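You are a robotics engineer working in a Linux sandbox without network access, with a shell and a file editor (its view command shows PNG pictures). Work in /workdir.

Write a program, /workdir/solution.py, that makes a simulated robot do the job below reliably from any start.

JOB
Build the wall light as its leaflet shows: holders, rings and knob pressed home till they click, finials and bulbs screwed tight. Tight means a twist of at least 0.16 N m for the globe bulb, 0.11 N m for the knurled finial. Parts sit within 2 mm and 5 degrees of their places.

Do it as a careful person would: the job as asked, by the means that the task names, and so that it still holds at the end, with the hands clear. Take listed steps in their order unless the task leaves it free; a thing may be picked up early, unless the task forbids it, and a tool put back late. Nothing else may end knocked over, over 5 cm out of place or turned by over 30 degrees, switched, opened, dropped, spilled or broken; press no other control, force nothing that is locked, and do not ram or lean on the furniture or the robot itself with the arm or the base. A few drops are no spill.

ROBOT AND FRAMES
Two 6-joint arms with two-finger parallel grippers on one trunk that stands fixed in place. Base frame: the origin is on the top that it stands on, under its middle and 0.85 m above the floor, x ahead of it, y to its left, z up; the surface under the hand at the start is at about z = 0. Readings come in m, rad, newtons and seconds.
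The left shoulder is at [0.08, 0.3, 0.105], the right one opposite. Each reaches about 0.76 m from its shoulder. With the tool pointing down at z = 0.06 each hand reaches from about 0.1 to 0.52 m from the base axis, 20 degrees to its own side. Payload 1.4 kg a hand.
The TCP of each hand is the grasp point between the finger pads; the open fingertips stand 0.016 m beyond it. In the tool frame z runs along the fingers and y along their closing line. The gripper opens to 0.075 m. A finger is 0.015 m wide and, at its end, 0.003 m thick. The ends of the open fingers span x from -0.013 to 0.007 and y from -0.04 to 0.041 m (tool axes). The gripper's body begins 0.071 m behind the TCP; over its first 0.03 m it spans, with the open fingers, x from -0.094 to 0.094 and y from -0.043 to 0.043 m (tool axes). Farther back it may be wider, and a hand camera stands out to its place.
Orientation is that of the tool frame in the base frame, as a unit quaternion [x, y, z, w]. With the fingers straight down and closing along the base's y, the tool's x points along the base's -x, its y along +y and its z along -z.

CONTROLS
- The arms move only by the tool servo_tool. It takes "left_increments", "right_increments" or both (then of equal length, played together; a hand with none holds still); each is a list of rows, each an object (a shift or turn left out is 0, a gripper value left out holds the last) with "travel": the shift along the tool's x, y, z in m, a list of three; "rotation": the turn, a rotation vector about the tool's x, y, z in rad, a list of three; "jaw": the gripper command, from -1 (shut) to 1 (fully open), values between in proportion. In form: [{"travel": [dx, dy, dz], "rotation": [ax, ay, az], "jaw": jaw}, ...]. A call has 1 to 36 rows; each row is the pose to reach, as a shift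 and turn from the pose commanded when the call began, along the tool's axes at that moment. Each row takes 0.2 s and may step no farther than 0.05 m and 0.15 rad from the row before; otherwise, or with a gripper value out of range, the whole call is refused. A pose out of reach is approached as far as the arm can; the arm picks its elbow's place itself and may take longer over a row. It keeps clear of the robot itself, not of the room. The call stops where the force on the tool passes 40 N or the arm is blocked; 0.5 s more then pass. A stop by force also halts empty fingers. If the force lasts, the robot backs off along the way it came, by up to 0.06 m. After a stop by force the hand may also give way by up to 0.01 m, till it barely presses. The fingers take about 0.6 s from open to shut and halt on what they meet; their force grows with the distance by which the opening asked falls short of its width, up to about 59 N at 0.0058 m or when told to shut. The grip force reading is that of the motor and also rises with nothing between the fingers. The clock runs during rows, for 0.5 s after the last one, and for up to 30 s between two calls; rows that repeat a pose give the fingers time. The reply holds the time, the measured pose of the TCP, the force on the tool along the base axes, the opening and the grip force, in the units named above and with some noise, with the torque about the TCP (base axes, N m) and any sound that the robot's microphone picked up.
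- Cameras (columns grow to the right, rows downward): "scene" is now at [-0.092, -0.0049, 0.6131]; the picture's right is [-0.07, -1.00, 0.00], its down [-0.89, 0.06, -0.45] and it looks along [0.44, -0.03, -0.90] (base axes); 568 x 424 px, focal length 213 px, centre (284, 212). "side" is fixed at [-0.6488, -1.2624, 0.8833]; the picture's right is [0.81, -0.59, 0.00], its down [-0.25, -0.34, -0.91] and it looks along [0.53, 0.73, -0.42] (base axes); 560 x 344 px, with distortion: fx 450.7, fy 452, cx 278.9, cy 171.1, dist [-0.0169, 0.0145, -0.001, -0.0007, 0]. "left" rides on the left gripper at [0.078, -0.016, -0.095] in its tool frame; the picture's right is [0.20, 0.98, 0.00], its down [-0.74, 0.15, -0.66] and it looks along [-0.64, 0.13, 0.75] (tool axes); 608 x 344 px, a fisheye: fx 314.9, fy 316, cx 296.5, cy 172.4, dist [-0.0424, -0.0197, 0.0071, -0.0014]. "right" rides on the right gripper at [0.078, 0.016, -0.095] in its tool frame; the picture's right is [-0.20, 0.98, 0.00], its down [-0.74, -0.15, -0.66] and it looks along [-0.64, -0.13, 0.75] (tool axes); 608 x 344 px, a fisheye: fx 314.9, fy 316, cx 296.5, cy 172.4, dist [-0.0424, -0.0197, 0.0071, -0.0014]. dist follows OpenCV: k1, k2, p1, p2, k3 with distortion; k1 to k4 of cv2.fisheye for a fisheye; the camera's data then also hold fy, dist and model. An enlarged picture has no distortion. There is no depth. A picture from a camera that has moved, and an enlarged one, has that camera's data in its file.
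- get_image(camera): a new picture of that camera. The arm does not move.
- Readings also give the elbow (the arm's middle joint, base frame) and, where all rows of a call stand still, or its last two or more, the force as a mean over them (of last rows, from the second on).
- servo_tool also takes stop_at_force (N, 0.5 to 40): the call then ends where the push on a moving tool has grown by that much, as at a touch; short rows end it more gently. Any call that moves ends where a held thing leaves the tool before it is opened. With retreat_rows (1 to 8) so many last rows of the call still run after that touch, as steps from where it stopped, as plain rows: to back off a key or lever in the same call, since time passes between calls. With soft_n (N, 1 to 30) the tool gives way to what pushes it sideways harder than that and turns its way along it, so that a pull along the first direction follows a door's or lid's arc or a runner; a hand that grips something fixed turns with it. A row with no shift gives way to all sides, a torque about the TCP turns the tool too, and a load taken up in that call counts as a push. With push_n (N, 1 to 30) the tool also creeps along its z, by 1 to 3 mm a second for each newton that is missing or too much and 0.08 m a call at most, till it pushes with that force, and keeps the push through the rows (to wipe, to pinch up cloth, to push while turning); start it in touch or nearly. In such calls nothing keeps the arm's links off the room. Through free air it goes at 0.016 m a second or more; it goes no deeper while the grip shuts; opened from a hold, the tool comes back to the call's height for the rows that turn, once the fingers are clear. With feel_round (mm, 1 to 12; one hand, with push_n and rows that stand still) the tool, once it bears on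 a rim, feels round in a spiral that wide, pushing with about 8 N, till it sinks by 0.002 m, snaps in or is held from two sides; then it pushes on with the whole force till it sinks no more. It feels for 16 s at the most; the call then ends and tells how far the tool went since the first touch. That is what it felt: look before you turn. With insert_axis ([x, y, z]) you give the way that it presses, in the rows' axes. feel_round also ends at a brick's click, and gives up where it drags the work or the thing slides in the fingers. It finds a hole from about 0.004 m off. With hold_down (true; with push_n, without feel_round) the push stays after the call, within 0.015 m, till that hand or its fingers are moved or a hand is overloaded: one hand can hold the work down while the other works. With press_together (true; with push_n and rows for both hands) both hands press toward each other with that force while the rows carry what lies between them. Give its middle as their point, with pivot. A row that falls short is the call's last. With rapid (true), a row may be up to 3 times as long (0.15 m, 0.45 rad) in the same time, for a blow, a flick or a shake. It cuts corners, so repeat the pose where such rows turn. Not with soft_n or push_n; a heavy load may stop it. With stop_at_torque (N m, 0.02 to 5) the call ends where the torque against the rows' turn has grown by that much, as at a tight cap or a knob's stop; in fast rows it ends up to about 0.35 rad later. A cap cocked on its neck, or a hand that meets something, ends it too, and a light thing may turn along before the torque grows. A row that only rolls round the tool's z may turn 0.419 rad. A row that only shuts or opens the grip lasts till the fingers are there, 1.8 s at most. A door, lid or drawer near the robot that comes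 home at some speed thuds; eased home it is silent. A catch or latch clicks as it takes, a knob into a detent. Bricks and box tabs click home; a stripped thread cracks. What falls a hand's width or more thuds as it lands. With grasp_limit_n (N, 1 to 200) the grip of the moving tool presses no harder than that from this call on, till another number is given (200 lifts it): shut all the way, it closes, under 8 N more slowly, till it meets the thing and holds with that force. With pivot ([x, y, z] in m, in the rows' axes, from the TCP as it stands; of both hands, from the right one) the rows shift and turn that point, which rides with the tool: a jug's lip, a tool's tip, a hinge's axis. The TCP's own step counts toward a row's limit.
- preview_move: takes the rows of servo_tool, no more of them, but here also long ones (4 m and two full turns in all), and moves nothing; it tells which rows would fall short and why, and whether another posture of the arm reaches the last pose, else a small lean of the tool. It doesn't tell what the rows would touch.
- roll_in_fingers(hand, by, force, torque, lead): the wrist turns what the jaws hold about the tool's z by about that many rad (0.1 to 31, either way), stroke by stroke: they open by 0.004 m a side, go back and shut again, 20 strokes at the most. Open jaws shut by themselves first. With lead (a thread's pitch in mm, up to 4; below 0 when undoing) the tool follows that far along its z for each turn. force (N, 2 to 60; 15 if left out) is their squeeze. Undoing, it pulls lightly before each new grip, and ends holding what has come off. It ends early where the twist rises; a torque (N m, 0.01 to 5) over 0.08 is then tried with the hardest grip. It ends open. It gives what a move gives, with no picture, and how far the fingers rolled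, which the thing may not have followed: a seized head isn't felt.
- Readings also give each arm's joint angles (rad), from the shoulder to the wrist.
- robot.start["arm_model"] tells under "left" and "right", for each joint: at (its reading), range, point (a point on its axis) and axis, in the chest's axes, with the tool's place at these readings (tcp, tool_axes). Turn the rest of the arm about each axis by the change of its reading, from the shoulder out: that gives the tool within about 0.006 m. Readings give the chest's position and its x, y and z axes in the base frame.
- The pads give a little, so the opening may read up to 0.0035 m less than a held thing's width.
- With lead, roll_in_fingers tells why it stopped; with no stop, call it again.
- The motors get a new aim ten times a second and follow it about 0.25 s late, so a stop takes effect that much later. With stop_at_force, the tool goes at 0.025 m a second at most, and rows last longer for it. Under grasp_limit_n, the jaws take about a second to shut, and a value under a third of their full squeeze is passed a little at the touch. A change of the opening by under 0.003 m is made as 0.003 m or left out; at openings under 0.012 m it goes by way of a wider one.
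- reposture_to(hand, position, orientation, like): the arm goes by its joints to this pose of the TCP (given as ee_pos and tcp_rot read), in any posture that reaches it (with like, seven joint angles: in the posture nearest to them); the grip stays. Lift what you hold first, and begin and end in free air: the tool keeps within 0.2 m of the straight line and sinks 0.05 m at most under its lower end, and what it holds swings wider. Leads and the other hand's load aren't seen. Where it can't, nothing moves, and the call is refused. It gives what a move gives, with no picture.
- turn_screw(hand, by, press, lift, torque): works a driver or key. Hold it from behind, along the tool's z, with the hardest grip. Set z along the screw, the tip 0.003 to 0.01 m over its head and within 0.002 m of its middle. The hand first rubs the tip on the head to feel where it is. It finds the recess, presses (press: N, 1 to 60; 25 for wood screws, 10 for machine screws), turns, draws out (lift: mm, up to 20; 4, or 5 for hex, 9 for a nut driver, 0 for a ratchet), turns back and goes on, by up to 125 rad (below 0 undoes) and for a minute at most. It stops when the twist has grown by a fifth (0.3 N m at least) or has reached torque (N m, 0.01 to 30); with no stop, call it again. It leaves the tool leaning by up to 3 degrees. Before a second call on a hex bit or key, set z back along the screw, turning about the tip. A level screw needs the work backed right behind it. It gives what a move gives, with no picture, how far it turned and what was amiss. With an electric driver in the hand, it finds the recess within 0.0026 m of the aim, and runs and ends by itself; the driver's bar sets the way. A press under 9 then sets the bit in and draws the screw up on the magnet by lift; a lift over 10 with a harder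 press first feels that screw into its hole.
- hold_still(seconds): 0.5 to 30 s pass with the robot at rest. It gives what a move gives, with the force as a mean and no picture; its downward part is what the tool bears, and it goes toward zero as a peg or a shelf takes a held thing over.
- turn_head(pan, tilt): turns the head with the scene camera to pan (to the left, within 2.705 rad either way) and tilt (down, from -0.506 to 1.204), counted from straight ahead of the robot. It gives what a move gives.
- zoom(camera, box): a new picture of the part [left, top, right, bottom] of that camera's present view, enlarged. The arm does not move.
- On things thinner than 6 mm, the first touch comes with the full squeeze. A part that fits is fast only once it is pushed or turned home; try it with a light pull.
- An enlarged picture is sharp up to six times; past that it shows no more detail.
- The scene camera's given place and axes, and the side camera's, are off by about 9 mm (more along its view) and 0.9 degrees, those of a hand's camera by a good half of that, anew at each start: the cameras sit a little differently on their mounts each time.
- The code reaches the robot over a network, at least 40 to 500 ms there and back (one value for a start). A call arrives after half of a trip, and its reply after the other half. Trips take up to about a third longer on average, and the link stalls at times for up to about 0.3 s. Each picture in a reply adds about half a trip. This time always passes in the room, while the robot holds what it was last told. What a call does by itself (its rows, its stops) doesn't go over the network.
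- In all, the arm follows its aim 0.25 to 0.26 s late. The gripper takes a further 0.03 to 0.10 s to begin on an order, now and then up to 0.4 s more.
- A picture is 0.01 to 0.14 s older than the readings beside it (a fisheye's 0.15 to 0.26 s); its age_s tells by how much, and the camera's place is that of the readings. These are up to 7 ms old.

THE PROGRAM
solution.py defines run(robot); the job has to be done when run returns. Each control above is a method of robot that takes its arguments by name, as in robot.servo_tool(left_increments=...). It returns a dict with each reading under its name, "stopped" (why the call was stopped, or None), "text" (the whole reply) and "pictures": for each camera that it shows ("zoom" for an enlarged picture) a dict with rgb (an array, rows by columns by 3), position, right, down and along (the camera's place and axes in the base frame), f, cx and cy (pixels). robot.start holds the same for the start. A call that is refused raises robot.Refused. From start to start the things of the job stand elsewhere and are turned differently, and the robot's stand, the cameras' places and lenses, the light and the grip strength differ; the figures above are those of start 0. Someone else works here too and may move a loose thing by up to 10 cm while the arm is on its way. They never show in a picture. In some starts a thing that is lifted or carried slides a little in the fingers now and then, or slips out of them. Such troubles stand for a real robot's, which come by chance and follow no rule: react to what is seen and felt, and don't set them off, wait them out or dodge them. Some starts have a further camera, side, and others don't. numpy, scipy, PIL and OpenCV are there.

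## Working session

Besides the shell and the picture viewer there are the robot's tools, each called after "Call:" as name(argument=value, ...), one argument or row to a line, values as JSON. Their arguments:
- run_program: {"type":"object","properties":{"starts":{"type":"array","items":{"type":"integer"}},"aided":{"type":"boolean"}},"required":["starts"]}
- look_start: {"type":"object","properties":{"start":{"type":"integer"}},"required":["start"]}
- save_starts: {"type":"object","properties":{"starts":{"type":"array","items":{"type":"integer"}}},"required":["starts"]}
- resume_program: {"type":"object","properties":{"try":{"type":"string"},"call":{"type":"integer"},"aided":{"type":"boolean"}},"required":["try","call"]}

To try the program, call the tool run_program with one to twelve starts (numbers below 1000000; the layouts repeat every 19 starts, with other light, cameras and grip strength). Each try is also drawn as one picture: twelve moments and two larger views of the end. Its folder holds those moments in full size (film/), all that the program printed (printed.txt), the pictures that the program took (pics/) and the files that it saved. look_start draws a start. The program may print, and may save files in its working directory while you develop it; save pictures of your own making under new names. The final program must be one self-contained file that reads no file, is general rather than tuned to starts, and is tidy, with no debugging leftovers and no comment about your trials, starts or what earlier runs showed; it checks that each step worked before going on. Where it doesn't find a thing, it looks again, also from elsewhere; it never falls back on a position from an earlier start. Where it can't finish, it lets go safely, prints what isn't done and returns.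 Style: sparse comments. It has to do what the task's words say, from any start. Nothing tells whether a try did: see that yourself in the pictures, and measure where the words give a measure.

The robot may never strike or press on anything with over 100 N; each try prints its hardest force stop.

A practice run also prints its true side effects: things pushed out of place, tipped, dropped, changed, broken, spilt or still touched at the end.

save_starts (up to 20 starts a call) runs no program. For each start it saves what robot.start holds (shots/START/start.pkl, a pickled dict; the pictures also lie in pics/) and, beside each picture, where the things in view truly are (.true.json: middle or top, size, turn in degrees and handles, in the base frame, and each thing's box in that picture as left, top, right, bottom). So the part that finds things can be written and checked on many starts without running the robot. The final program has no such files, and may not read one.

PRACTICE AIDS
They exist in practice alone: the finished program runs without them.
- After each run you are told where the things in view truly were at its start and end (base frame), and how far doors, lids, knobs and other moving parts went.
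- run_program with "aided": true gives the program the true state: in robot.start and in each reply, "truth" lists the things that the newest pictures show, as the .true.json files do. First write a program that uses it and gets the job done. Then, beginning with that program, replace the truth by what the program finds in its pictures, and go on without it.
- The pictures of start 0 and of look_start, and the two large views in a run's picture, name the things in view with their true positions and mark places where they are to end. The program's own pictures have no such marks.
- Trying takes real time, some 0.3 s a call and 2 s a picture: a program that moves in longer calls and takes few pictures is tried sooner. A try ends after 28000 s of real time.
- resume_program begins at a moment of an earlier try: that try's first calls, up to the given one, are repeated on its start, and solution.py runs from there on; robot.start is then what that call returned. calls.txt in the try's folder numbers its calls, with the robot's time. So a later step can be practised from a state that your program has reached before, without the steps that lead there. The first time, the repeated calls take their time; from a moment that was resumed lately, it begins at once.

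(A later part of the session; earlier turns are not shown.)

```bash
cd /workdir && cat src/i_job.py; cat dev_tail.py; cat ex/full.py ex/r1.py; cat mk.py pl.sh
```

```text
# ---------------------------------------------------------------- assembly

# a part's places on the board, the heights of its foot there and as it enters, and the lean in degrees to spare
Step = collections.namedtuple('Step', 'kind places height entry fixing lean')
STEPS = [Step(HOLDER, SEATS, 0.0222, SEAT_TOP, 'press', 18), Step(PLATE, SEATS[1:2], 0.028, 0.0585, 'lower', 24),
         Step(FINIAL, STUDS, 0.044, STUD_TOP, 'screw', 12), Step(ROSETTE, SEATS, 0.044, 0.0728, 'lower', 24),
         Step(SHADE, SEATS, 0.056, 0.0728, 'lower', 24), Step(RING, SEATS, 0.059, 0.0728, 'press', 24),
         Step(BULB, SEATS, 0.055, 0.0728, 'screw', 42), Step(KNOB, [SHAFT], 0.0225, SHAFT_TOP, 'press', 18)]
Thread = collections.namedtuple('Thread', 'pitch turns torque squeeze')
THREADS = {FINIAL: Thread(0.001, 6, 0.11, 60), BULB: Thread(0.003, 3, 0.16, 30)}
PROBES = [(0, 0)] + [(r * math.cos(a), r * math.sin(a)) for r, n in ((0.001, 5), (0.002, 9)) for a in np.arange(n) * 2 * math.pi / n]
TURN = 2 * math.pi


def swung(T, about, angle):
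    return pose(p=about[:3, 3]) @ spin(angle) @ pose(p=-about[:3, 3]) @ T


class Job(Handler):
    """Fits the parts to the board."""

    def sight_board(self, arm, at, least=0.36, cover=None):
        """The fit of the board round one of its points; its level is where that point lies for this arm."""
        bench = self.bench
        view = self.view_from_hand(arm, apply(bench.board, (*at, 0.04)), 0.085)
        if arm.held:
            cover = [(arm.held.kind.outside, inv(arm.eye) @ arm.hold)]
        elif cover:
            cover = [(cover.kind.outside, inv(view.T) @ cover.T)]
        for doubt in (1, 8) if least > 0.3 else (1,):
            spread = np.diag(vec(0.001 * doubt, 0.001 * doubt, 0.0005, 0.002, 0.002, 0.008 * doubt))
            fit = find(view, bench.assembly(), bench.board, spread, cover, 1000 * doubt)
            log('board', fit and round(fit.quality, 2), fit and fit.count, fit and untwist(inv(bench.board) @ fit.T) * 1e3)
            if fit and fit.quality > least:
                board = levelled(fit.T)
                fit.level = pose(p=apply(fit.T, (*at, 0.05)) - apply(board, (*at, 0.05))) @ board
                bench.move_board(levelled(fit.level))
                return fit
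        return None

    def aim(self, arm, at):
        """Sights the board; where the held part hides it, first from one side."""
        fit, home, tool = self.sight_board(arm, at), arm.q, arm.tool
        for side in (0.07, -0.07) * (fit is None):
            q = arm.solve(shift(z=0.015) @ tool @ shift(y=side))
            fit = q is not None and self.travel(arm, q, rest=2) and self.sight_board(arm, at)
            if fit and self.travel(arm, home, rest=2):
                return (self.sight_board(arm, at, 0.1) or fit).level
        return fit.level if fit else None

    def foot(self, arm, target):
        """Where the held part's foot is, from target."""
        return apply(arm.tool, arm.hold[:3, 3]) - target[:3, 3]

    def enter(self, arm, step, target, probes):
        """Feels the held part in over its rim; gives the place where it went in, or None."""
        entry, push = step.entry - step.height, 4 if step.fixing == 'press' else 0
        for x, y in probes:
            at = lambda z: self.tool_for(arm, shift(x, y, entry + z) @ target)
            arm.glide(at(0.003), pace=0.006)
            arm.settle(at(0.003), 0.0005, arm.hold[:3, 3], tries=3)
            if not self.holding(arm):
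                return None
            before = self.foot(arm, target)
            arm.glide(at(-0.007), pace=0.004, free=False, rest=2, push=push)
            off = self.foot(arm, target)
            log('probe', before * 1e3, off * 1e3, entry * 1e3, arm.force)
            if not self.holding(arm):
                return None
            if off[2] < entry - 0.0017:
                return shift(*off[:2] / 2) @ target
        arm.glide(at(0.014))
        return None

    def press(self, arm, step, target):
        """Presses the held part home, harder and harder till it clicks."""
        clicked = lambda: 'snap' in arm.heard or 'click' in arm.heard
        arm.grip(60)
        for force in (6, 12, 18, 24, 29, 33):
            if clicked() or not self.holding(arm):
                break
            arm.glide(self.tool_for(arm, target), push=force, free=False, rest=2)
            log('press', force, self.foot(arm, target) * 1e3, arm.force, arm.opening)
        arm.glide(arm.tool, free=False)
        return clicked()

    def lower(self, arm, step, target):
        """Lets the held part down till it rests."""
        arm.glide(self.tool_for(arm, shift(z=0.003) @ target), free=False, pace=0.008)
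        for depth in (0.004, 0.008):
            arm.glide(self.tool_for(arm, shift(z=-depth) @ target), free=False, pace=0.004, rest=2)
            log('lower', self.foot(arm, target) * 1e3, arm.force)
            down = self.foot(arm, target)[2] < 0.002
            if down:
                break
        arm.glide(arm.tool, free=False)
        return down

    def sweep(self, arm, tool, target, gap):
        """How far the hand can turn from tool round the upright through target: forward (clockwise) and back."""
        space, ends = self.bench.space(arm, [arm.held]), []
        for step in (-0.1, 0.1):
            angle, last = 0.0, arm.solve(tool, 0.0)
            while last is not None:
                q, top = (arm.solve(shift(z=z) @ swung(tool, target, angle + step), 0.05) for z in (-0.003, 0.009))
                if q is None or top is None or abs(q - last).max() > 0.35 or space.hand_gap(arm, q, gap) < self.least:
                    break
                angle, last = angle + step, q
            ends.append(angle)
        return ends

    def swing(self, arm, tool, target, angles, heights, **options):
        """Turns the hand between two angles, the part between two heights; gives the stop and the angle reached."""
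        shares = np.linspace(0, 1, 2 + int(abs(angles[1] - angles[0]) / 0.2))[1:]
        stopped = arm.glide(*(swung(shift(z=np.interp(s, (0, 1), heights)) @ tool, target, np.interp(s, (0, 1), angles))
                              for s in shares), free=arm.gap > 0, **options)
        middle = sum(angles) / 2
        return stopped, middle + wrap(rotvec(arm.tool[:3, :3] @ tool[:3, :3].T)[2] - middle)

    def screw(self, arm, step, target):
        """Turns the held part in, stroke by stroke; True where it came tight after its thread's turns."""
        thing, thread, tool = arm.held, THREADS[step.kind], self.tool_for(arm, target)
        height = lambda more=0.0: thread.pitch * max(0, thread.turns - (thing.turned + more) / TURN)
        gap, angle, snug, fresh, done = step.kind.width + 0.01, 0.0, False, thing.turned == 0, False
        low, high = self.sweep(arm, tool, target, gap)
        log('sweep', low, high)
        arm.glide(shift(z=height() - 0.003) @ tool, free=False, pace=0.004)
        while thing.turned < (thread.turns + 2) * TURN and high - low > 0.25:
            if angle - low < min(0.4, (high - low) / 2):
                arm.open(gap)
                stopped, angle = self.swing(arm, tool, target, (angle, high), [height()] * 2, turn=0.28, rapid=True)
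                high = angle - 0.1 if stopped else high
                if abs(self.foot(arm, target)[2] - height()) > 0.003:
                    arm.settle(swung(shift(z=height()) @ tool, target, angle), 0.002, tries=2)
            arm.grip(thread.squeeze if snug or thing.turned > 1.5 * TURN else step.kind.squeeze)
            if not self.holding(arm):
                return False
            end = max(low, angle - 0.35) if snug else low
            stopped, reached = self.swing(arm, tool, target, (angle, end), (height() - 0.002, height(angle - end) - 0.002),
                                          turn=0.02 if snug else 0.14, stop_at_torque=thread.torque * (1.7 if snug else 1.4))
            thing.turned, angle = thing.turned + max(angle - reached, 0.05), reached
            log('stroke', round(thing.turned / RAD), snug, (stopped or '')[:50], (self.foot(arm, target) - height() * EZ) * 1e3, arm.torque, arm.opening)
            tight = 'torque' in (stopped or '') or arm.torque[2] > thread.torque + 0.09
            done, snug, low = tight and snug, tight, angle + 0.1 if stopped and not tight else low
            if done or (fresh and high - low < 0.7 and thing.turned > 1):
                break
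        arm.open(gap)
        self.swing(arm, tool, target, (angle, 0.0), [height()] * 2)
        return done and thing.turned > 0.8 * thread.turns * TURN

    def insert(self, arm, step, at, rise):
        """Sets the held part into its place; gives that place as the arm sees it, or None."""
        place = shift(*at, step.height)
        for probes in (PROBES[:6], PROBES, PROBES[:6]):
            if not self.carry(arm, self.bench.board @ place, rise):
                break
            board = self.aim(arm, at)
            if board is None:
                raise Trouble('the backboard is not where it was')
            arm.heard = ''
            target = self.enter(arm, step, board @ place, probes)
            if target is not None or not arm.held:
                return target
        if arm.held:
            self.set_down(arm, self.resorts(arm))
        return None

    def sight_place(self, arm, step, at, thing):
        """How far above its place a part sits that has just been let go, or None where it is not seen there."""
        kind, board = step.kind, self.sight_board(arm, at, cover=thing)
        if board is None:
            return None
        place, reach = board.T @ shift(*at, step.height), step.entry - step.height
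        board.view.cov = np.zeros((6, 6))
        fit = find(board.view, kind.outside, place @ shift(z=min(reach, 0.01) / 2), np.diag((5e-4, 5e-4, 0.004, 0.01, 0.01, 1e-4)),
                   [(self.bench.assembly(), board.C)], 500)
        log('place', fit and round(fit.quality, 2), fit and fit.count, fit and untwist(inv(place) @ fit.T) * 1e3)
        return (inv(place) @ fit.T)[2, 3] if fit and fit.quality > 0.35 else None

    def seated(self, step, at):
        """A loose part that has got into its place, if there is one."""
        p = apply(self.bench.board, (*at, 0))
        return next((t for t in self.bench.loose(step.kind)
                     if t.upright and norm((t.T[:3, 3] - p)[:2]) < 0.005 and 0.015 < t.T[2, 3] < step.entry), None)

    def fit(self, step, at):
        """Fits one part; after a mishap it takes the part anew, where it sits or wherever it has got to."""
        bench, place, rise = self.bench, shift(*at, step.height), step.entry - step.height + 0.014
        for arm in self.arms:
            arm.refused = []
        for _ in range(7):
            thing = self.seated(step, at)
            if thing:
                plan = self.handiest(thing, thing.T, 0.01)
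                log('retake', plan.arm.name, thing.centre * 1e3)
                plan.arm.heard = ''
                target = pose(bench.board[:3, :3], (*thing.T[:2, 3], step.height)) if self.take(plan) else None
            else:
                plan = self.fetch(step.kind, bench.board @ place, rise, step.lean)
                plan.thing.turned = 0.0
                target = self.insert(plan.arm, step, at, rise)
            if target is None:
                continue
            arm, thing = plan.arm, plan.thing
            felt = getattr(self, step.fixing)(arm, step, target)
            if not self.holding(arm):
                continue
            self.release(arm, rise)
            high = self.sight_place(arm, step, at, thing)
            log('DONE' if felt else 'FAILED', step.kind.name, at, high)
            if felt:
                thing.place = place
                bench.move_board(bench.board)
                return
            thing.T = bench.board @ shift(z=thing.T[2, 3] - step.height if high is None else high) @ place
        raise Trouble(f'the {step.kind.name} will not go home')

    def build(self):
        self.survey()
        for step in STEPS:
            for at in step.places:
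                self.fit(step, at)

    def finish(self):
        """Sets down what is held, clears the hands and names what is not fitted."""
        for arm in self.arms:
            with contextlib.suppress(Trouble, self.robot.Refused):
                if self.holding(arm):
                    self.set_down(arm, self.resorts(arm))
                self.park(arm)
        fitted = [t.kind for t in self.bench.things if t.fitted]
        return [f'{s.kind.count - fitted.count(s.kind)} x {s.kind.name}' for s in STEPS if fitted.count(s.kind) < s.kind.count]


# ---- development harness (not part of the final program)
import pickle, time, os, traceback, sys
np.set_printoptions(precision=2, suppress=True, linewidth=220)
_LOG = open('log.txt', 'w')
class _State: calls = 0; t = 0.0; views = 0; truth = None; cpu = time.process_time()
def log(*a): print('%4d %6.1f %5.1f' % (_State.calls, _State.t, time.process_time() - _State.cpu), *a, file=_LOG, flush=True)
_PLAIN = ('time_s', 'left_', 'right_', 'chest ', 'head pan', 'left joints allow', 'right joints allow')
class _Robot:
    def __init__(s, robot): s._r = robot; s.start = robot.start; s.Refused = robot.Refused
    def __getattr__(s, name):
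        f = getattr(s._r, name)
        def call(**k):
            _State.calls += 1
            r = f(**k)
            _State.t = r.get('time_s', _State.t); _State.last = r
            if r.get('truth'): _State.truth = r['truth']
            extra = [l[:300] for l in r.get('text', '').splitlines() if name not in ('zoom', 'get_image') and not l.startswith(_PLAIN)]
            if r.get('stopped') or extra: log('   *', name, r.get('stopped'), extra)
            return r
        return call
def _record(cls):
    plain = cls.look
    def look(self, *a, **k):
        v = plain(self, *a, **k); v.cam = getattr(self, 'name', 'scene'); v.n = _State.views; v.call = _State.calls
        v.truth = _State.last.get('truth'); v.opening = getattr(self, 'opening', None); v.eye = getattr(self, 'eye', None)
        _State.views += 1; _flush(); _PENDING.append(v)
        return v
    cls.look = look
_PENDING = []
def _flush():
    while _PENDING:
        v = _PENDING.pop(); d = {k: x for k, x in vars(v).items() if k != 'layers'}
        d['rgb'] = cv2.imencode('.png', v.rgb)[1]; d['blocked'] = cv2.imencode('.png', v.blocked)[1]
        pickle.dump(d, open('view%03d.pkl' % v.n, 'wb'))
_record(Arm); _record(Bench)
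_KINDS = {k.name: k for k in (PLATE, *ROUND_KINDS)}
_CLASSES = {c.__name__: c for c in list(globals().values()) if isinstance(c, type) and c.__module__ == Arm.__module__}
def _pack(o, memo):
    if id(o) in memo: return memo[id(o)]
    if isinstance(o, Kind): return ('#kind', o.name)
    if isinstance(o, _Robot): return ('#robot',)
    if isinstance(o, (View, Fit)): return None
    if type(o).__name__ in _CLASSES:
        d = memo[id(o)] = {'#class': type(o).__name__}
        d.update({k: _pack(v, memo) for k, v in vars(o).items()}); return d
    if isinstance(o, (list, tuple)): return type(o)(_pack(v, memo) for v in o)
    if isinstance(o, dict): return {k: _pack(v, memo) for k, v in o.items() if k not in ('rgb', 'truth')}
    return o
def _unpack(o, robot, memo):
    if id(o) in memo: return memo[id(o)]
    if isinstance(o, tuple) and o and isinstance(o[0], str) and o[0][0] == '#': return robot if o[0] == '#robot' else _KINDS[o[1]]
    if isinstance(o, dict) and '#class' in o:
        name = o['#class']; cls = _CLASSES.get('Job', _CLASSES[name]) if name in ('Surveyor', 'Handler', 'Job') else _CLASSES[name]
        x = memo[id(o)] = object.__new__(cls)
        vars(x).update({k: _unpack(v, robot, memo) for k, v in o.items() if k != '#class'}); return x
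    if isinstance(o, (list, tuple)): return type(o)(_unpack(v, robot, memo) for v in o)
    if isinstance(o, dict): return {k: _unpack(v, robot, memo) for k, v in o.items()}
    return o
def checkpoint(job, name):
    _flush(); pickle.dump((_State.calls, _pack(job, {})), open('ck_%s.pkl' % name, 'wb')); log('== checkpoint', name, 'call', _State.calls)
def restore(robot, path):
    _State.calls, data = pickle.load(open(path, 'rb')); job = _unpack(data, robot, {}); _State.last = robot.start
    _State.views = 500; job.__class__ = Job
    for a in job.arms: a.refused = getattr(a, 'refused', [])
    job.busy = getattr(job, 'busy', job.arms[0])
    for k, v in dict(least=0.001, lost_at=None).items(): vars(job).setdefault(k, v)
    for t in job.bench.things:
        for k, v in dict(strikes=0, turned=0.0).items(): vars(t).setdefault(k, v)
    return job
def show_things(bench):
    for t in sorted(bench.things, key=lambda t: t.kind.name):
        log('   ', t.kind.name, (t.centre * 1e3).round(1), 'axis', t.T[:3, 2].round(2), 'score %.2f sharp %.0f' % (t.score, t.sharpness), 'fitted' * t.fitted)
def run(robot):
    cv2.setNumThreads(1)
    robot = _Robot(robot)
    try:
        develop(robot)
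    except Exception:
        log(traceback.format_exc()); print(traceback.format_exc()[-600:])
    finally:
        _flush(); log('end')
def go_on(job):
    try:
        if not job.bench.surveyed:
            job.survey(); show_things(job.bench); checkpoint(job, 'survey')
        for step in STEPS:
            for k, at in enumerate(step.places):
                if not any(t.fitted and t.kind is step.kind and abs(t.place[0, 3] - at[0]) < 0.01 for t in job.bench.things):
                    job.fit(step, at); checkpoint(job, step.kind.name + str(k))
    except Trouble as e:
        log('TROUBLE', e); print(e); show_things(job.bench)
    left = job.finish(); print('left:', left); log('left:', left)
    job.bench.look(job.bench.board[:3, 3] + (0, 0, 0.05), 0.15)
def develop(robot):
    go_on(Job(robot))
def develop(robot):
    job = restore(robot, '/workdir/runs/025_start11/ck_ring2.pkl')
    for t in job.bench.things:
        if t.fitted and t.kind is RING: t.place[2, 3] = 0.059
    job.bench.move_board(job.bench.board); show_things(job.bench)
    go_on(job)
# python3 mk.py experiment.py : builds solution.py = sources + dev harness + experiment
import glob,sys
s=''.join(open(f).read() for f in sorted(glob.glob('/workdir/src/[a-z]_*.py')))
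s=s.replace('import collections\n',"import os\nos.environ['OMP_NUM_THREADS']=os.environ['OPENBLAS_NUM_THREADS']='1'\nimport collections\n",1)
s+=open('/workdir/dev_tail.py').read()+open(sys.argv[1]).read()
compile(s,'solution.py','exec'); open('/workdir/solution.py','w').write(s)
export OMP_NUM_THREADS=1 OPENBLAS_NUM_THREADS=1
timeout 560 python3 t_plan.py 0,1,2,3,4,5,6,7,8,9 $1 > tmp/p1.txt 2>&1 &
timeout 560 python3 t_plan.py 17,10,11,12,13,14,15,16,18 $1 > tmp/p2.txt 2>&1; wait; cat tmp/p1.txt tmp/p2.txt
```

```bash
cd /workdir && cat src/f_bench.py src/c_parts.py
```

```text
# ------------------------------------------------------------------- bench

def levelled(T, z=0.0):
    return shift(T[0, 3], T[1, 3], z) @ spin(math.atan2(T[1, 0], T[0, 0]))


def within(T, half, xy):
    return (abs((np.asarray(xy) - T[:2, 3]) @ T[:2, :2]) < half).all(-1)


class Thing:
    """A part; place is its pose on the board once it is fitted."""

    def __init__(self, fit):
        self.kind, self.place, self.sure, self.strikes, self.turned = fit.kind, None, False, 0, 0.0
        self.seen(fit)

    def seen(self, fit):
        self.T, self.score, self.sharpness = fit.T, fit.score, fit.view.f / norm(fit.C[:3, 3])
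        self.sure = self.sure or fit.sure

    @property
    def fitted(self):
        return self.place is not None

    @property
    def likely(self):
        return self.score > 0.5 and self.strikes < 4

    @property
    def centre(self):
        return self.kind.centre(self.T)

    @property
    def upright(self):
        return self.T[2, 2] > 0.9

    def solids(self):
        if self.kind is PLATE:
            return [slab(self.T, mm(-120, -28, 0), mm(120, 28, 16), 2)]
        if self.kind is BULB:
            return [drum(self.T, 0.01, 0, 0.03), solid(self.T @ shift(z=0.05), (0, 0, 0), 0, 0.024)]
        return [drum(self.T, *d, wall=0.003 if self.kind is SHADE else 2.0) for d in self.kind.drums]


class Bench:
    """What is known of the bench: the board, the trays and the parts, in the frame that the board anchors."""

    def __init__(self, robot, arms):
        self.robot, self.arms = robot, arms
        self.lens = robot.start['pictures']['scene']
        self.fix, self.wood, self.cov = np.eye(4), WOOD, np.zeros((6, 6))
        self.board, self.trays, self.things, self.surveyed = None, [], [], False

    def look(self, point=None, radius=0.0):
        """A picture from the head, enlarged round point."""
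        if point is None:
            view = View(self.robot.get_image(camera='scene')['pictures']['scene'])
        else:
            d = apply(inv(self.fix @ camera_pose(self.lens)), point)
            centre = np.clip(self.lens['f'] * d[:2] / d[2] + (self.lens['cx'], self.lens['cy']), 30, (538, 394))
            size = np.minimum(self.lens['f'] * radius / d[2] * vec(1.34, 1), np.minimum(centre, vec(568, 424) - centre))
            box = [int(round(v)) for v in np.r_[centre - size, centre + size]]
            view = View(self.robot.zoom(camera='scene', box=box)['pictures']['zoom'])
        view.T, view.cov, view.wood = self.fix @ view.told, self.cov, self.wood
        self.mask(view)
        return view

    def mask(self, view, own=None):
        """Blocks out the robot."""
        view.block([0 * EZ], 0.066)
        for arm in self.arms:
            shoulder, elbow, wrist, centre, T = arm.chain.frames(arm.q + arm.x[:6])
            links, T = apply(arm.mount, [arm.chain.base - 0.08 * EZ, shoulder, elbow, wrist, centre]), arm.mount @ T
            view.block(apply(arm.foot, mm(*[(x, s * y, z) for x in (-28, 28) for s in (-1, 1) for y, z in ((100, 0), (45, 80))])))
            for k, radius in enumerate((0.045, 0.038, 0.05, 0.045)[:2 if arm is own else 4]):
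                view.block(links[k:k + 2], radius + 0.004)
            if arm is not own:
                view.block(apply(T, np.r_[HAND[:, :3], mm((0, 45, 10), (0, -45, 10))]), 0.028)

    def find_board(self):
        """Finds the board from the head, and corrects that camera's pose by it."""
        wide = self.look()
        colour = wide.wood_colour()
        self.wood = wide.wood = self.wood if colour is None else colour
        seen, fits = [], []
        for T in board_guesses(wide):
            if all(norm(T[:3, 3] - p) > 0.06 for p in seen):
                seen.append(T[:3, 3])
                view = self.look(T[:3, 3], 0.17)
                spread = np.diag((0.012, 0.012, 0.008, 0.02, 0.02, 0.06))
                fits += filter(None, [find(view, BOARD, G, spread, tries=8000) for G in (T, T @ shift(y=0.026) @ spin(math.pi))])
                if any(f.quality > 0.6 for f in fits):
                    break
        fit = max(fits, key=lambda f: f.quality, default=None)
        if not fit or fit.quality < 0.45:
            return False
        doubt = adjoint(fit.view.T) * vec(0.005, 0.005, 0.008, 0.008, 0.008, 0.008)
        prior, A = doubt @ doubt.T, adjoint(inv(fit.T))[2:5]
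        noise = 4 * np.linalg.inv(fit.info + np.eye(6))[2:5, 2:5] + np.diag(vec(1, 4, 2) ** 2) * 1e-6
        gain = prior @ A.T @ np.linalg.inv(A @ prior @ A.T + noise)
        step = twist(-gain @ untwist(inv(levelled(fit.T)) @ fit.T)[2:5])
        self.fix, self.board = step @ self.fix, levelled(step @ fit.T)
        doubt = adjoint(self.board) * vec(0.001, 0.001, 0.0015, 0.004, 0.004, 0.002)
        self.cov = doubt @ doubt.T
        wide.T = self.fix @ wide.told
        self.find_trays(wide)
        return True

    def find_trays(self, wide):
        self.trays = []
        for side, (half, posts) in zip((1, -1), TRAYS):
            T = tray_guess(wide, half, lambda xy: side * (xy[..., 1] - self.board[1, 3]) > 0.1)
            fit = find(self.look(T[:3, 3], 0.16), tray_shape(half), T, np.diag((0.008, 0.008, 1e-4, 1e-4, 1e-4, 0.04)))
            self.trays.append((levelled(fit.T) if fit and fit.quality > 0.25 else T, half, posts))
        self.back = max(T[0, 3] + half[0] for T, half, _ in self.trays)
        self.ends = self.trays[1][0][1, 3] - self.trays[1][1][1], self.trays[0][0][1, 3] + self.trays[0][1][1]

    def floor(self, xy):
        return TRAY_FLOOR if any(within(T, half, xy) for T, half, _ in self.trays) else 0.0

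    def open_ground(self, xy):
        """Where loose parts may lie."""
        x, y = xy[..., 0], xy[..., 1]
        return ((x > -0.01) & (x < self.back + np.where(abs(y - self.board[1, 3]) < 0.17, 0.025, 0.005))
                & (y > self.ends[0] - np.where(x < 0.18, 0.06, 0.005)) & (y < self.ends[1] + np.where(x < 0.25, 0.06, 0.02))
                & ~within(self.board, (0.135, 0.05), xy) & ~sum(within(arm.foot, (0.045, 0.105), xy) for arm in self.arms).astype(bool))

    def move_board(self, T):
        self.board = T
        for thing in self.things:
            if thing.fitted:
                thing.T = T @ thing.place

    def assembly(self):
        """The board's shape with what is fitted to it."""
        fitted = [t for t in self.things if t.fitted]
        shape = board_shape(any(t.kind is PLATE for t in fitted))
        for thing in fitted:
            shaded = thing.kind is ROSETTE and any(t.kind is SHADE and t.place[0, 3] == thing.place[0, 3] for t in fitted)
            shape.add(thing.kind.outside, *thing.place[:3, 3], edges=not shaded)
        return shape

    def loose(self, kind=None):
        return [t for t in self.things if not t.fitted and kind in (None, t.kind)]

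    def missing(self):
        known = [t.kind for t in self.things if t.fitted or t.likely]
        return [k for k in (PLATE, *ROUND_KINDS) if known.count(k) < k.count]

    def take_in(self, view, kinds, near=None, reach=0.0):
        """Adds the parts that a view shows; of two that claim one place, the better or closer seen stays."""
        allowed = lambda xy: self.open_ground(xy) & (near is None or np.linalg.norm(xy - near[:2], axis=-1) < reach)
        found = []
        if PLATE in kinds:
            fits = [rest_fit(view, PLATE, shift(z=self.floor(T[:2, 3])) @ T, 0.008, tries=2000)
                    for T in plate_guesses(view, allowed)]
            found += sorted((f for f in fits if f and f.score > 0.45), key=lambda f: -f.score)[:1]
        for kind in (k for k in ROUND_KINDS if k in kinds):
            taken = [(t.kind, t.T) for t in self.things if t.fitted or (t.kind not in kinds and t.score > 0.55)]
            taken += [(f.kind, f.T) for f in found if f.score > 0.65 or f.kind is PLATE]
            found += spot(view, kind, self.floor, allowed, taken)
        for fit in sorted(found, key=lambda f: f.score):
            new = Thing(fit)
            rivals = [t for t in self.loose() if self.clash(t, new)]
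            if all(new.score + 0.15 * math.log(new.sharpness / t.sharpness) > t.score for t in rivals):
                self.things = [t for t in self.things if t not in rivals] + [new]
        for kind in kinds:
            ranked = sorted((t for t in self.things if t.kind is kind), key=lambda t: -t.score - t.fitted)
            self.things = [t for t in self.things if t not in ranked[kind.count + 1:]]
        return found

    @staticmethod
    def clash(a, b):
        if PLATE in (a.kind, b.kind):
            plate, other = (a, b) if a.kind is PLATE else (b, a)
            return bool(within(plate.T, (0.12, 0.028), other.centre[:2]))
        return norm((a.centre - b.centre)[:2]) < (1.3 if a.kind is b.kind is BULB else 0.8) * (
            a.kind.radius + b.kind.radius) / (1 + (a.kind is b.kind is BULB) / 2)

    def furniture(self):
        """What stands on the bench besides the parts. Appliances stand behind the trays, and other things beside them."""
        world = np.eye(4)
        solids = [rod(0 * EZ, vec(*self.lens['position']), 0.04), drum(world, 0.06, 0, 0.04),
                  slab(world, (0.64, -1, 0), (1, 1, 0.8)), *(s for arm in self.arms for s in mount_solids(arm.foot, 0, 2))]
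        if self.board is None:
            return solids + [slab(world, (0.45, -1, 0), (1, 1, 0.2))]
        low, high = self.ends
        solids += [slab(world, (self.back + 0.025, -1, 0), (1, 1, 0.045)),
                   slab(world, (self.back + 0.025, -1, 0), (1, self.trays[0][0][1, 3] - 0.17, 0.1)),
                   slab(world, (self.back + 0.06, -1, 0), (1, 1, 0.1)),
                   slab(world, (self.back + 0.01, -1, 0), (1, low + 0.03, 0.25)),
                   slab(world, (self.back + 0.01, high + 0.03, 0), (1, 1, 0.25)),
                   slab(world, (0.2, -1, 0), (1, low - 0.004, 0.025)), slab(world, (0.2, high + 0.03, 0), (1, 1, 0.03)),
                   slab(world, (-1, high + 0.09, 0), (1, 1, 0.04)),
                   slab(self.board, mm(-135, -50, 0), mm(135, 50, 20), 2),
                   slab(self.board, mm(-116, -11, 0), mm(116, 37, 41), 2),
                   drum(self.board @ shift(*SHAFT), 0.003, 0, SHAFT_TOP)]
        solids += [drum(self.board @ shift(*at), 0.003, 0, STUD_TOP) for at in STUDS]
        return solids + [drum(T @ shift(x, y), r, 0, TRAY_FLOOR + h, 2) for T, _, posts in self.trays for x, y, r, h in posts]

    def space(self, arm, without=(), others=True):
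        """What this arm has to keep clear of; till the parts are known, that is all that is low."""
        solids = [slab(np.eye(4), (-1, -1, -0.1), (1, 1, 0.0 if self.surveyed else 0.085), 4 if self.surveyed else 1)]
        solids += [s for other in self.arms if others and other is not arm for s in arm_solids(other)]
        for T, (a, b), _ in self.trays:
            solids.append(slab(T, (-a, -b, 0), (a, b, TRAY_FLOOR), 4))
            solids += [slab(T @ spin(k * math.pi / 2), (w - 0.004, -d, 0), (w + 0.001, d, 0.012), 3)
                       for k, (w, d) in enumerate(((a, b), (b, a)) * 2)]
        return Space(solids + self.furniture() + [s for t in self.things if t not in without for s in t.solids()])


# ------------------------------------------------------------------- parts

MM = 0.001
SEATS, STUDS, SHAFT = [(x, 0.013) for x in (-0.08, 0.0, 0.08)], [(x, 0.013) for x in (-0.04, 0.04)], (0.0, -0.033)
TRAY_FLOOR, SLAB_TOP, SEAT_FLOOR, SEAT_TOP, SHAFT_TOP, BOX_TOP, STUD_TOP = 0.005, 0.02, 0.0225, 0.032, 0.0345, 0.041, 0.053


def mm(*v):
    return np.array(v, float) * MM


def board_shape(covered=False):
    s = Shape().block(mm(-135, -50, 4), mm(135, 50, 18)).block(mm(-133, -48, 2), mm(133, 48, 20))
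    for e in (-75, -45, -15, 15, 45, 75):
        out, up = 0.002 * math.cos(e * RAD), 0.002 * math.sin(e * RAD)
        s.oblong(0.133 + out, 0.048 + out, (0.018 if e > 0 else 0.004) + up, -GREEN, trim=0.006,
                 between=((e - 15) * RAD, (e + 15) * RAD))
    s.circle(0.0138, 0.0218, GREEN, SHAFT).oblong(0.116, 0.024, 0.0204, BLUE, 0.013)
    if covered:
        return s.block(mm(-116, -11, 0), mm(116, 37, 41))
    s.oblong(0.116, 0.024, BOX_TOP, BLUE, 0.013).oblong(0.113, 0.021, BOX_TOP, -BLUE, 0.013)
    for y in (-9.5, 35.5):
        s.block(mm(-116, y - 1.5, 0), mm(116, y + 1.5, 41))
    for x in (-114.5, 114.5):
        s.block(mm(x - 1.5, -11, 0), mm(x + 1.5, 37, 41))
    for at in SEATS:
        s.circle(0.016, SEAT_TOP, -GREY, at).circle(0.0132, SEAT_TOP, GREY, at).tube(0.0132, 0.016, 0, SEAT_TOP, at)
        s.circle(0.0078, SEAT_FLOOR, WARM, at, 32).circle(0.0051, SEAT_FLOOR, -WARM, at, 24)
    return s


def finger_shape(gap):
    s = Shape()
    for k in (-1, 1):
        p = lambda x, y, z: (x * MM, k * (y * MM + gap / 2), z * MM)
        s.line(p(6, 2.94, 12.8), p(5.9, 7.63, -13.2), -k * EY, -GREY, 0.0011)
        s.line(p(5.9, 7.63, -13.2), p(5.9, 19.2, -40.8), -k * EY, -GREY, 0.0011)
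        s.line(p(6, -0.28, 12.8), p(4.7, 2.16, -40.8), k * EY, -GREY, 0.0013, k * EY)
        s.line(p(5, -0.28, 13.8), p(-7.3, -0.41, 10.9), k * EY, -GREY, 0.0011, -k * EY)
        s.line(p(-7.3, -0.41, 10.9), p(-49.5, 2.42, -30.8), k * EY, -GREY, 0.002, -k * EY)
        s.line(p(6, 0.2, 13.8), p(6, 2.4, 13.8), -EZ, -GREY, 0.0003)
    return s


def finger_hulls(gap):
    """The corners of convex pieces that cover the fingers."""
    levels = [(15, -9, -1.2, 3.8), (-13, -33, -0.2, 8.6), (-60, -80, 1.5, 29)]
    return [np.array([(x * MM, k * (y * MM + gap / 2), z * MM) for z, back, inner, outer in levels[i:i + 2]
                      for x in (back, 6.5) for y in (inner, outer)]) for i in (0, 1) for k in (-1, 1)]


class Kind:
    """A round part: z runs up its axis from its foot and drums (r, low, high) bound it. It is taken at the height
    grip, where it is width wide, with the fingertips one of the depths beyond that."""

    def __init__(self, name, count, tint, shape, drums, grip, width, depths, bore=0.0, lies=(), squeeze=30):
        self.name, self.count, self.tint, self.squeeze, self.lies = name, count, tint, squeeze, lies
        self.shape = self.outside = shape
        self.drums, self.depths, (self.grip, self.width, self.bore) = mm(*drums), mm(*depths), mm(grip, width, bore)
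        self.radius, self.height = self.drums[:, 0].max(), self.drums[:, 2].max()
        self.middle = self.grip if name in ('bulb', 'finial') else self.height / 2
        around = np.array([heading(a) for a in np.arange(16) * math.pi / 8])
        self.rim = np.concatenate([r * around + EZ * z for r, low, high in self.drums for z in (low, high)])
        self.flesh = ((self.radius + self.bore) / 2 * around + EZ * self.height * 0.7 if bore else
                      np.concatenate([0.4 * r * around[::4] + EZ * (low + s * (high - low))
                                      for r, low, high in self.drums for s in (0.3, 0.7) if r > 0.5 * self.radius]))

    def resting(self, xy, floor, tilt=0.0, yaw=0.0):
        """Its pose on a floor, with its middle over xy."""
        T = along_axis(heading(yaw) * math.sin(tilt) + EZ * math.cos(tilt), (*xy, 0)) @ shift(z=-self.middle)
        return shift(z=floor - apply(T, self.rim)[:, 2].min()) @ T

    def centre(self, T):
        return apply(T, EZ * self.middle)

    def spread(self, T, side, up, turn, tilt):
        """Twists for a shift, a turn about the vertical and a tilt, all about its middle."""
        return adjoint(inv(T) @ pose(p=self.centre(T))) * vec(side, side, up, tilt, tilt, turn)


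def bulb_shape():
    a = np.linspace(-1.03, math.pi / 2, 12)
    s = Shape().outline(mm((7.9, 17), (12.3, 29.4)), BLUE).outline(np.c_[0.024 * np.cos(a), 0.05 + 0.024 * np.sin(a)], BLUE)
    s.circle(0.0079, 0.017, ANY, n=30, side=1).outline(mm((0, 1), (7.7, 1), (7.7, 17)), ANY, step=0.0028)
    return s.ball(0.0238, 0.05).tube(0, 0.0079, 0.001, 0.03)


def plate_shape():
    s = Shape().oblong(0.12, 0.028, 0.016, ANY).block(mm(-120, -28, 0), mm(120, 28, 16))
    for x in (-0.08, 0, 0.08):
        s.circle(0.0131, 0.016, ANY, (x, 0), 60)
    return s.circle(0.0032, 0.016, ANY, (-0.04, 0), 16).circle(0.0032, 0.016, ANY, (0.04, 0), 16)


HOLDER = Kind('holder', 3, 'white', Shape().outline(mm((0, 0), (10.8, 0), (12.5, 1.7), (12.5, 50.6), (0, 50.6)), BLUE)
              .circle(0.0088, 0.0497, -BLUE, n=36, face=1).tube(0, 0.0125, 0.0017, 0.0497),
              [(12.5, 0, 50.6)], 38, 25, (10, 7, 4), lies=(90,))
FINIAL = Kind('finial', 2, 'shiny', Shape().outline(mm((0, 0), (6.9, 0), (6.9, 10), (4.9, 10), (4.9, 19.2), (8.85, 19.6),
                                                       (8.85, 30), (6.7, 32), (0, 32)), WARM, step=0.0008)
              .circle(0.00885, 0.03, ANY, n=40, side=1).tube(0, 0.0069, 0, 0.01).tube(0, 0.0049, 0, 0.032)
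              .tube(0, 0.0088, 0.02, 0.03), [(7, 0, 10), (5, 10, 19), (9, 19, 32)], 25, 17.7, (6, 4, 2.5), lies=(84,))
ROSETTE = Kind('rosette', 3, 'shiny', Shape().outline(mm((0, 0), (21.95, 0), (21.95, 8.7), (19.1, 11.9), (0, 11.9)), WARM)
               .circle(0.02195, 0.0087, ANY, n=80, side=1).circle(0.0131, 0.0119, ANY, n=60, face=1)
               .tube(0.0131, 0.02195, 0, 0.0087), [(22, 0, 12)], 5.5, 44, (3.5, 2, 0.5), bore=13.1)
SHADE = Kind('shade', 3, 'amber', Shape().outline(mm((0, 0), (25, 0), (29, 13.2), (0, 13.2)), ORANGE)
             .circle(0.0132, 0, -ORANGE, n=60, side=-1).circle(0.0132, 0.002, -ORANGE, n=60, side=1),
             [(26.2, 0, 5), (27.7, 5, 10), (29, 10, 14)], 12, 58, (8, 6, 4), bore=13.2, squeeze=14)
RING = Kind('ring', 3, 'black', Shape().outline(mm((0, 0), (16.85, 0), (16.85, 15.8), (0, 15.8)), -GREY)
            .circle(0.0128, 0.0158, ANY, n=60, face=1).circle(0.01685, 0.0158, ANY, n=70, side=1)
            .tube(0.0128, 0.01685, 0, 0.0158), [(17, 0, 16)], 11, 33.7, (4.5, 3, 1.5), bore=12.8)
BULB = Kind('bulb', 3, 'white', bulb_shape(), [(8, 0, 17), (11, 17, 28), (18, 29, 66), (22.5, 41.5, 58.5), (24, 49, 51),
                                               (9, 60, 73)], 50, 48, (13, 9, 6), lies=(71, 90), squeeze=18)
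KNOB = Kind('knob', 1, 'black', Shape().outline(mm((0, 0), (10.9, 0), (10.9, 16.7), (9.8, 18), (0, 18)), -GREY, step=0.0008)
            .circle(0.0109, 0.0167, ANY, n=50, side=1).tube(0, 0.0108, 0, 0.0167), [(11, 0, 18)], 11, 21.8, (6, 4, 2),
            lies=(90,))
PLATE = Kind('plate', 1, None, plate_shape(), [(28, 0, 16)], 10, 56, (6, 4), squeeze=35)
CUP = Shape().circle(0.0118, 0.0153, GREY, n=60, side=1).circle(0.0089, 0.0153, -GREY, n=50).tube(0.0089, 0.0118, 0, 0.0153)
SHADE.outside = Shape().outline(mm((25, 0), (29, 13.2), (0, 13.2)), ORANGE).tube(0.0132, 0.025, 0, 0.002).tube(0.025, 0.026, 0, 0.012)
PLATE.rim = mm(*[(x, y, z) for x in range(-120, 121, 15) for y in (-28, 28) for z in (0, 16)])
ROUND_KINDS = SHADE, BULB, RING, ROSETTE, HOLDER, FINIAL, KNOB
BOARD = board_shape()
# half sizes and posts (x, y, radius, height) of the tray with the pegs and the tray with the cups
TRAYS = [(mm(125, 135), mm((29, -40, 2, 9), (29, 40, 2, 9))), (mm(125, 125), mm(*[(79, y, 12, 16) for y in (-84, 0, 84)]))]


def share(view, tint, points):
    uv = view.project(points)
    ij = uv[view.usable(uv)].round().astype(int)
    return view.tint(tint)[ij[:, 1], ij[:, 0]].mean() if len(ij) else 0.0


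def silhouette(view, kind, T):
    return cv2.convexHull(view.project(apply(T, kind.rim)).clip(-4000, 4000).astype(np.int32))


def colour_score(view, kind, T):
    """Is the part's colour there, and does it end where the part does?"""
    if not kind.tint:
        return 1.0
    centre = kind.centre(T)
    sight = unit(centre - view.T[:3, 3])
    flat = apply(T, kind.rim) - centre
    flat -= np.outer(flat @ sight, sight)
    ways = apply(along_axis(sight, 0), [heading(a) for a in np.arange(24) * math.pi / 12])
    halo = centre + ways * ((ways @ flat.T).max(1) + 0.004)[:, None]
    inside, outside = share(view, kind.tint, apply(T, kind.flesh)), share(view, kind.tint, halo)
    return min(1, 0.2 + 1.3 * inside) * min(1, 1.25 - outside)


def slide(view, shape, T, reach):
    """The best edge score of a shape near T, and the picture shift that gives it."""
    trace = Trace(view, shape, inv(view.T) @ T, clip=False)
    pick = np.linspace(0, len(trace.uv) - 1, 70).astype(int)
    ways = np.round(np.arctan2(trace.normal[pick, 1], trace.normal[pick, 0]) / (math.pi / 8)).astype(int) % 16
    n = int(reach / 2) + 1
    total = np.zeros((2 * n + 1, 2 * n + 1), np.int32)
    for (u, v), way, cue in zip(((trace.uv[pick] + 1) / 2).astype(int) - n, ways, trace.cues[pick]):
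        patch = view.response(cue, 2)[way, max(v, 0):max(0, v + 2 * n + 1), max(u, 0):max(0, u + 2 * n + 1)]
        total[max(-v, 0):max(-v, 0) + patch.shape[0], max(-u, 0):max(-u, 0) + patch.shape[1]] += patch
    v, u = np.unravel_index(cv2.blur(total, (2, 2)).argmax(), total.shape)
    return total[v, u] / (255 * len(pick)), 2 * vec(u - n - 0.5, v - n - 0.5)


def mouth_end(view, T):
    """1 where a holder's dark mouth is at the top of T, -1 where it is at the foot, 0 where no end is in sight."""
    for end, z in ((1, HOLDER.height - 0.001), (-1, 0.001)):
        face = view.project(apply(T, [EZ * z + r * heading(a) for r in (0.003, 0.006, 0.0095) for a in range(19)]))
        sight = view.T[:3, 3] - apply(T, EZ * z)
        facing = end * T[:3, 2] @ unit(sight)
        if facing > 0.24 and facing * view.f / norm(sight) > 450 and view.usable(face).mean() > 0.7:
            tones = sample(view.tone(), face[view.usable(face)][None])[0].mean(1)
            return end if np.subtract(*np.percentile(tones, (85, 15))) > 0.3 else -end
    return 0


def rest_fit(view, kind, T, side=0.002, cover=(), tries=300):
    """The fit of a part that rests near T, with a score that also counts its colour."""
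    lying = abs(T[2, 2]) < 0.9
    tilt = (0.15 if kind is BULB else 0.06) if lying else 0.05 if kind is BULB else 0.004
    turn = 0.15 if lying else 0.03 if kind is PLATE else 1e-4
    if kind is BULB and not lying:
        cover = [*cover, (CUP, inv(view.T) @ T)]
    fit = find(view, kind.shape, T, kind.spread(T, side, 0.0015, turn, tilt), cover, tries, best=2)
    end = mouth_end(view, fit.T) if fit and kind is HOLDER else 1
    if end < 0:
        T = fit.T @ shift(z=kind.height) @ pose(rot(EX * math.pi))
        fit = find(view, kind.shape, T, kind.spread(T, 0.001, 0.0015, turn / 5, tilt / 2), cover, 0)
    if fit:
        fit.sure = end != 0
        fit.kind, fit.score = kind, fit.quality * colour_score(view, kind, fit.T)
    return fit


def spot(view, kind, floor, allowed, taken, most=8):
    """Fits of the parts of a kind in a view; floor(xy) is the height they rest on, allowed(xy) where they may be."""
    px = view.f / norm(view.on_level(view.size / 2, 0.01) - view.T[:3, 3])
    k = max(1, int(px / 1250))
    small = view.layers.setdefault(k, view.reduced(k))
    grid = np.stack(np.meshgrid(*(np.arange(0, n, 4) for n in small.size)), -1)
    region = allowed(small.on_level(grid, min(kind.radius, kind.middle))[..., :2]) & (small.rays(grid) @ small.T[2, :3] < 0)
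    region = cv2.resize(region.astype(np.uint8), small.blocked.shape[::-1], interpolation=cv2.INTER_NEAREST)
    mask = (small.tint(kind.tint) * region * (small.blocked == 0)).astype(np.float32)
    for other, T in taken:
        cv2.fillConvexPoly(mask, silhouette(small, other, T), 0)
        cv2.polylines(mask, [silhouette(small, other, T)], True, 0, 5)
    size = px / k * max(kind.radius, 0.4 * kind.height if kind is not BULB else 0)
    turns = 8 if kind is KNOB else 16
    postures = [(t * RAD, n * 2 * math.pi / turns) for t in kind.lies for n in range(turns)]

    def placed(uv, tilt, yaw):
        height = kind.centre(kind.resting((0, 0), 0, tilt, yaw))[2]
        level = floor(small.on_level(uv, height + 0.003)[:2])
        return kind.resting(small.on_level(uv, height + level)[:2], level, tilt, yaw)

    found = []
    for _ in range(most):
        density = cv2.blur(cv2.blur(mask, (int(1.6 * size) | 1,) * 2), (int(size) | 1,) * 2)
        _, peak, _, uv = cv2.minMaxLoc(density)
        if peak < 0.12:
            break
        trials = [(*slide(small, kind.shape, placed(uv, *p), 0.7 * size + 4), p) for p in [(0, 0)] + postures]
        trials = [t for t in trials[:1] + sorted(trials[1:], key=lambda t: -t[0])[:3] if t[0] > 0.3]
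        fits = [rest_fit(small, kind, placed(uv + move, *p)) for _, move, p in trials]
        fits = [f for f in fits if f and f.score > 0.35 and allowed(kind.centre(f.T)[:2])]
        fits = [rest_fit(view, kind, f.T, 0.001, tries=0) if k > 1 else f for f in fits]
        fit = max(filter(None, fits), key=lambda f: f.score, default=None)
        cv2.circle(mask, uv, int(0.9 * size), 0, -1)
        if fit and fit.score > 0.35:
            cv2.fillConvexPoly(mask, silhouette(small, kind, fit.T), 0)
            cv2.polylines(mask, [silhouette(small, kind, fit.T)], True, 0, 5)
            found.append(fit)
    return found


def plan_match(view, channels, z, patches, yaws, best=3, near=None):
    """Poses at which a pattern of (channel, worth, x, y, half x, half y) patches best matches the bench seen from above."""
    cell = 0.004
    xs, ys = np.arange(-0.05, 0.62, cell), np.arange(-0.8, 0.95, cell)
    cells = np.stack(np.meshgrid(xs, ys, [z], indexing='ij'), -1)[:, :, 0]
    uv = view.project(cells)
    maps = [np.where(view.usable(uv), sample(c.astype(np.float32), uv), np.float32(0.4)) for c in channels]
    offsets = np.stack(np.meshgrid(*[np.arange(-42, 43) * cell] * 2, indexing='ij'), -1)
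    inside = (cells[..., 0] > 0.12) & (cells[..., 0] < 0.46) & (near(cells[..., :2]) if near else True)
    found = []
    for yaw in yaws:
        local, kernels = offsets @ rot(EZ * yaw)[:2, :2], np.zeros((len(maps), 85, 85), np.float32)
        for channel, worth, x, y, half_x, half_y in patches:
            patch = (abs(local - (x, y)) <= (half_x, half_y)).all(-1)
            kernels[channel] += worth * patch / patch.sum()
        _, value, _, (j, i) = cv2.minMaxLoc(sum(cv2.filter2D(m, -1, k) for m, k in zip(maps, kernels)), np.uint8(inside))
        found.append((value, shift(xs[i], ys[j]) @ spin(yaw)))
    return [T for _, T in sorted(found, key=lambda f: -f[0])[:best]]


def board_guesses(view):
    bare = view.tint('wood') | view.tint('green')
    channels = bare, view.tint('white'), ~(bare | view.tint('white') | view.tint('black'))
    patches = [(0, -1, 0, 0, 0.133, 0.048), (1, 1, 0, 0.013, 0.115, 0.022), (2, 1, 0, -0.033, 0.13, 0.014),
               (2, 0.25, 0.126, 0, 0.007, 0.046), (2, 0.25, -0.126, 0, 0.007, 0.046),
               (0, 0.3, 0, -0.068, 0.13, 0.01), (0, 0.3, 0, 0.068, 0.13, 0.01)]
    return plan_match(view, channels, 0.026, patches, np.arange(0, 360, 6) * RAD, 6)


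def tray_guess(view, half, near):
    a, b = half
    patches = [(0, 1, 0, 0, a, b), (1, -1, 0, 0, a, b)] + [
        (c, w, *p) for c, w in ((0, -0.2), (1, 0.1)) for s in (-1, 1)
        for p in ((s * (a + 0.012), 0, 0.01, b), (0, s * (b + 0.012), a, 0.01))]
    return plan_match(view, (view.tint('green'), view.tint('wood')), 0.006, patches, np.arange(-24, 25, 3) * RAD, 1, near)[0]


def tray_shape(half):
    return Shape().oblong(*half, 0.007, vec(-1.6, 1.3, 0), trim=0.005)


def plate_guesses(view, near):
    channels = ~(view.tint('wood') | view.tint('green')) | view.tint('white'), view.tint('black') | view.tint('green')
    patches = [(0, 1, 0, 0, 0.118, 0.026), (0, -0.3, 0, 0.046, 0.12, 0.008), (0, -0.3, 0, -0.046, 0.12, 0.008),
               (1, -1, 0, 0, 0.118, 0.026)] + [(1, 0.4, x, 0, 0.009, 0.009) for x in (-0.08, 0, 0.08)]
    return plan_match(view, channels, 0.02, patches, np.arange(0, 180, 5) * RAD, 3, near)
```

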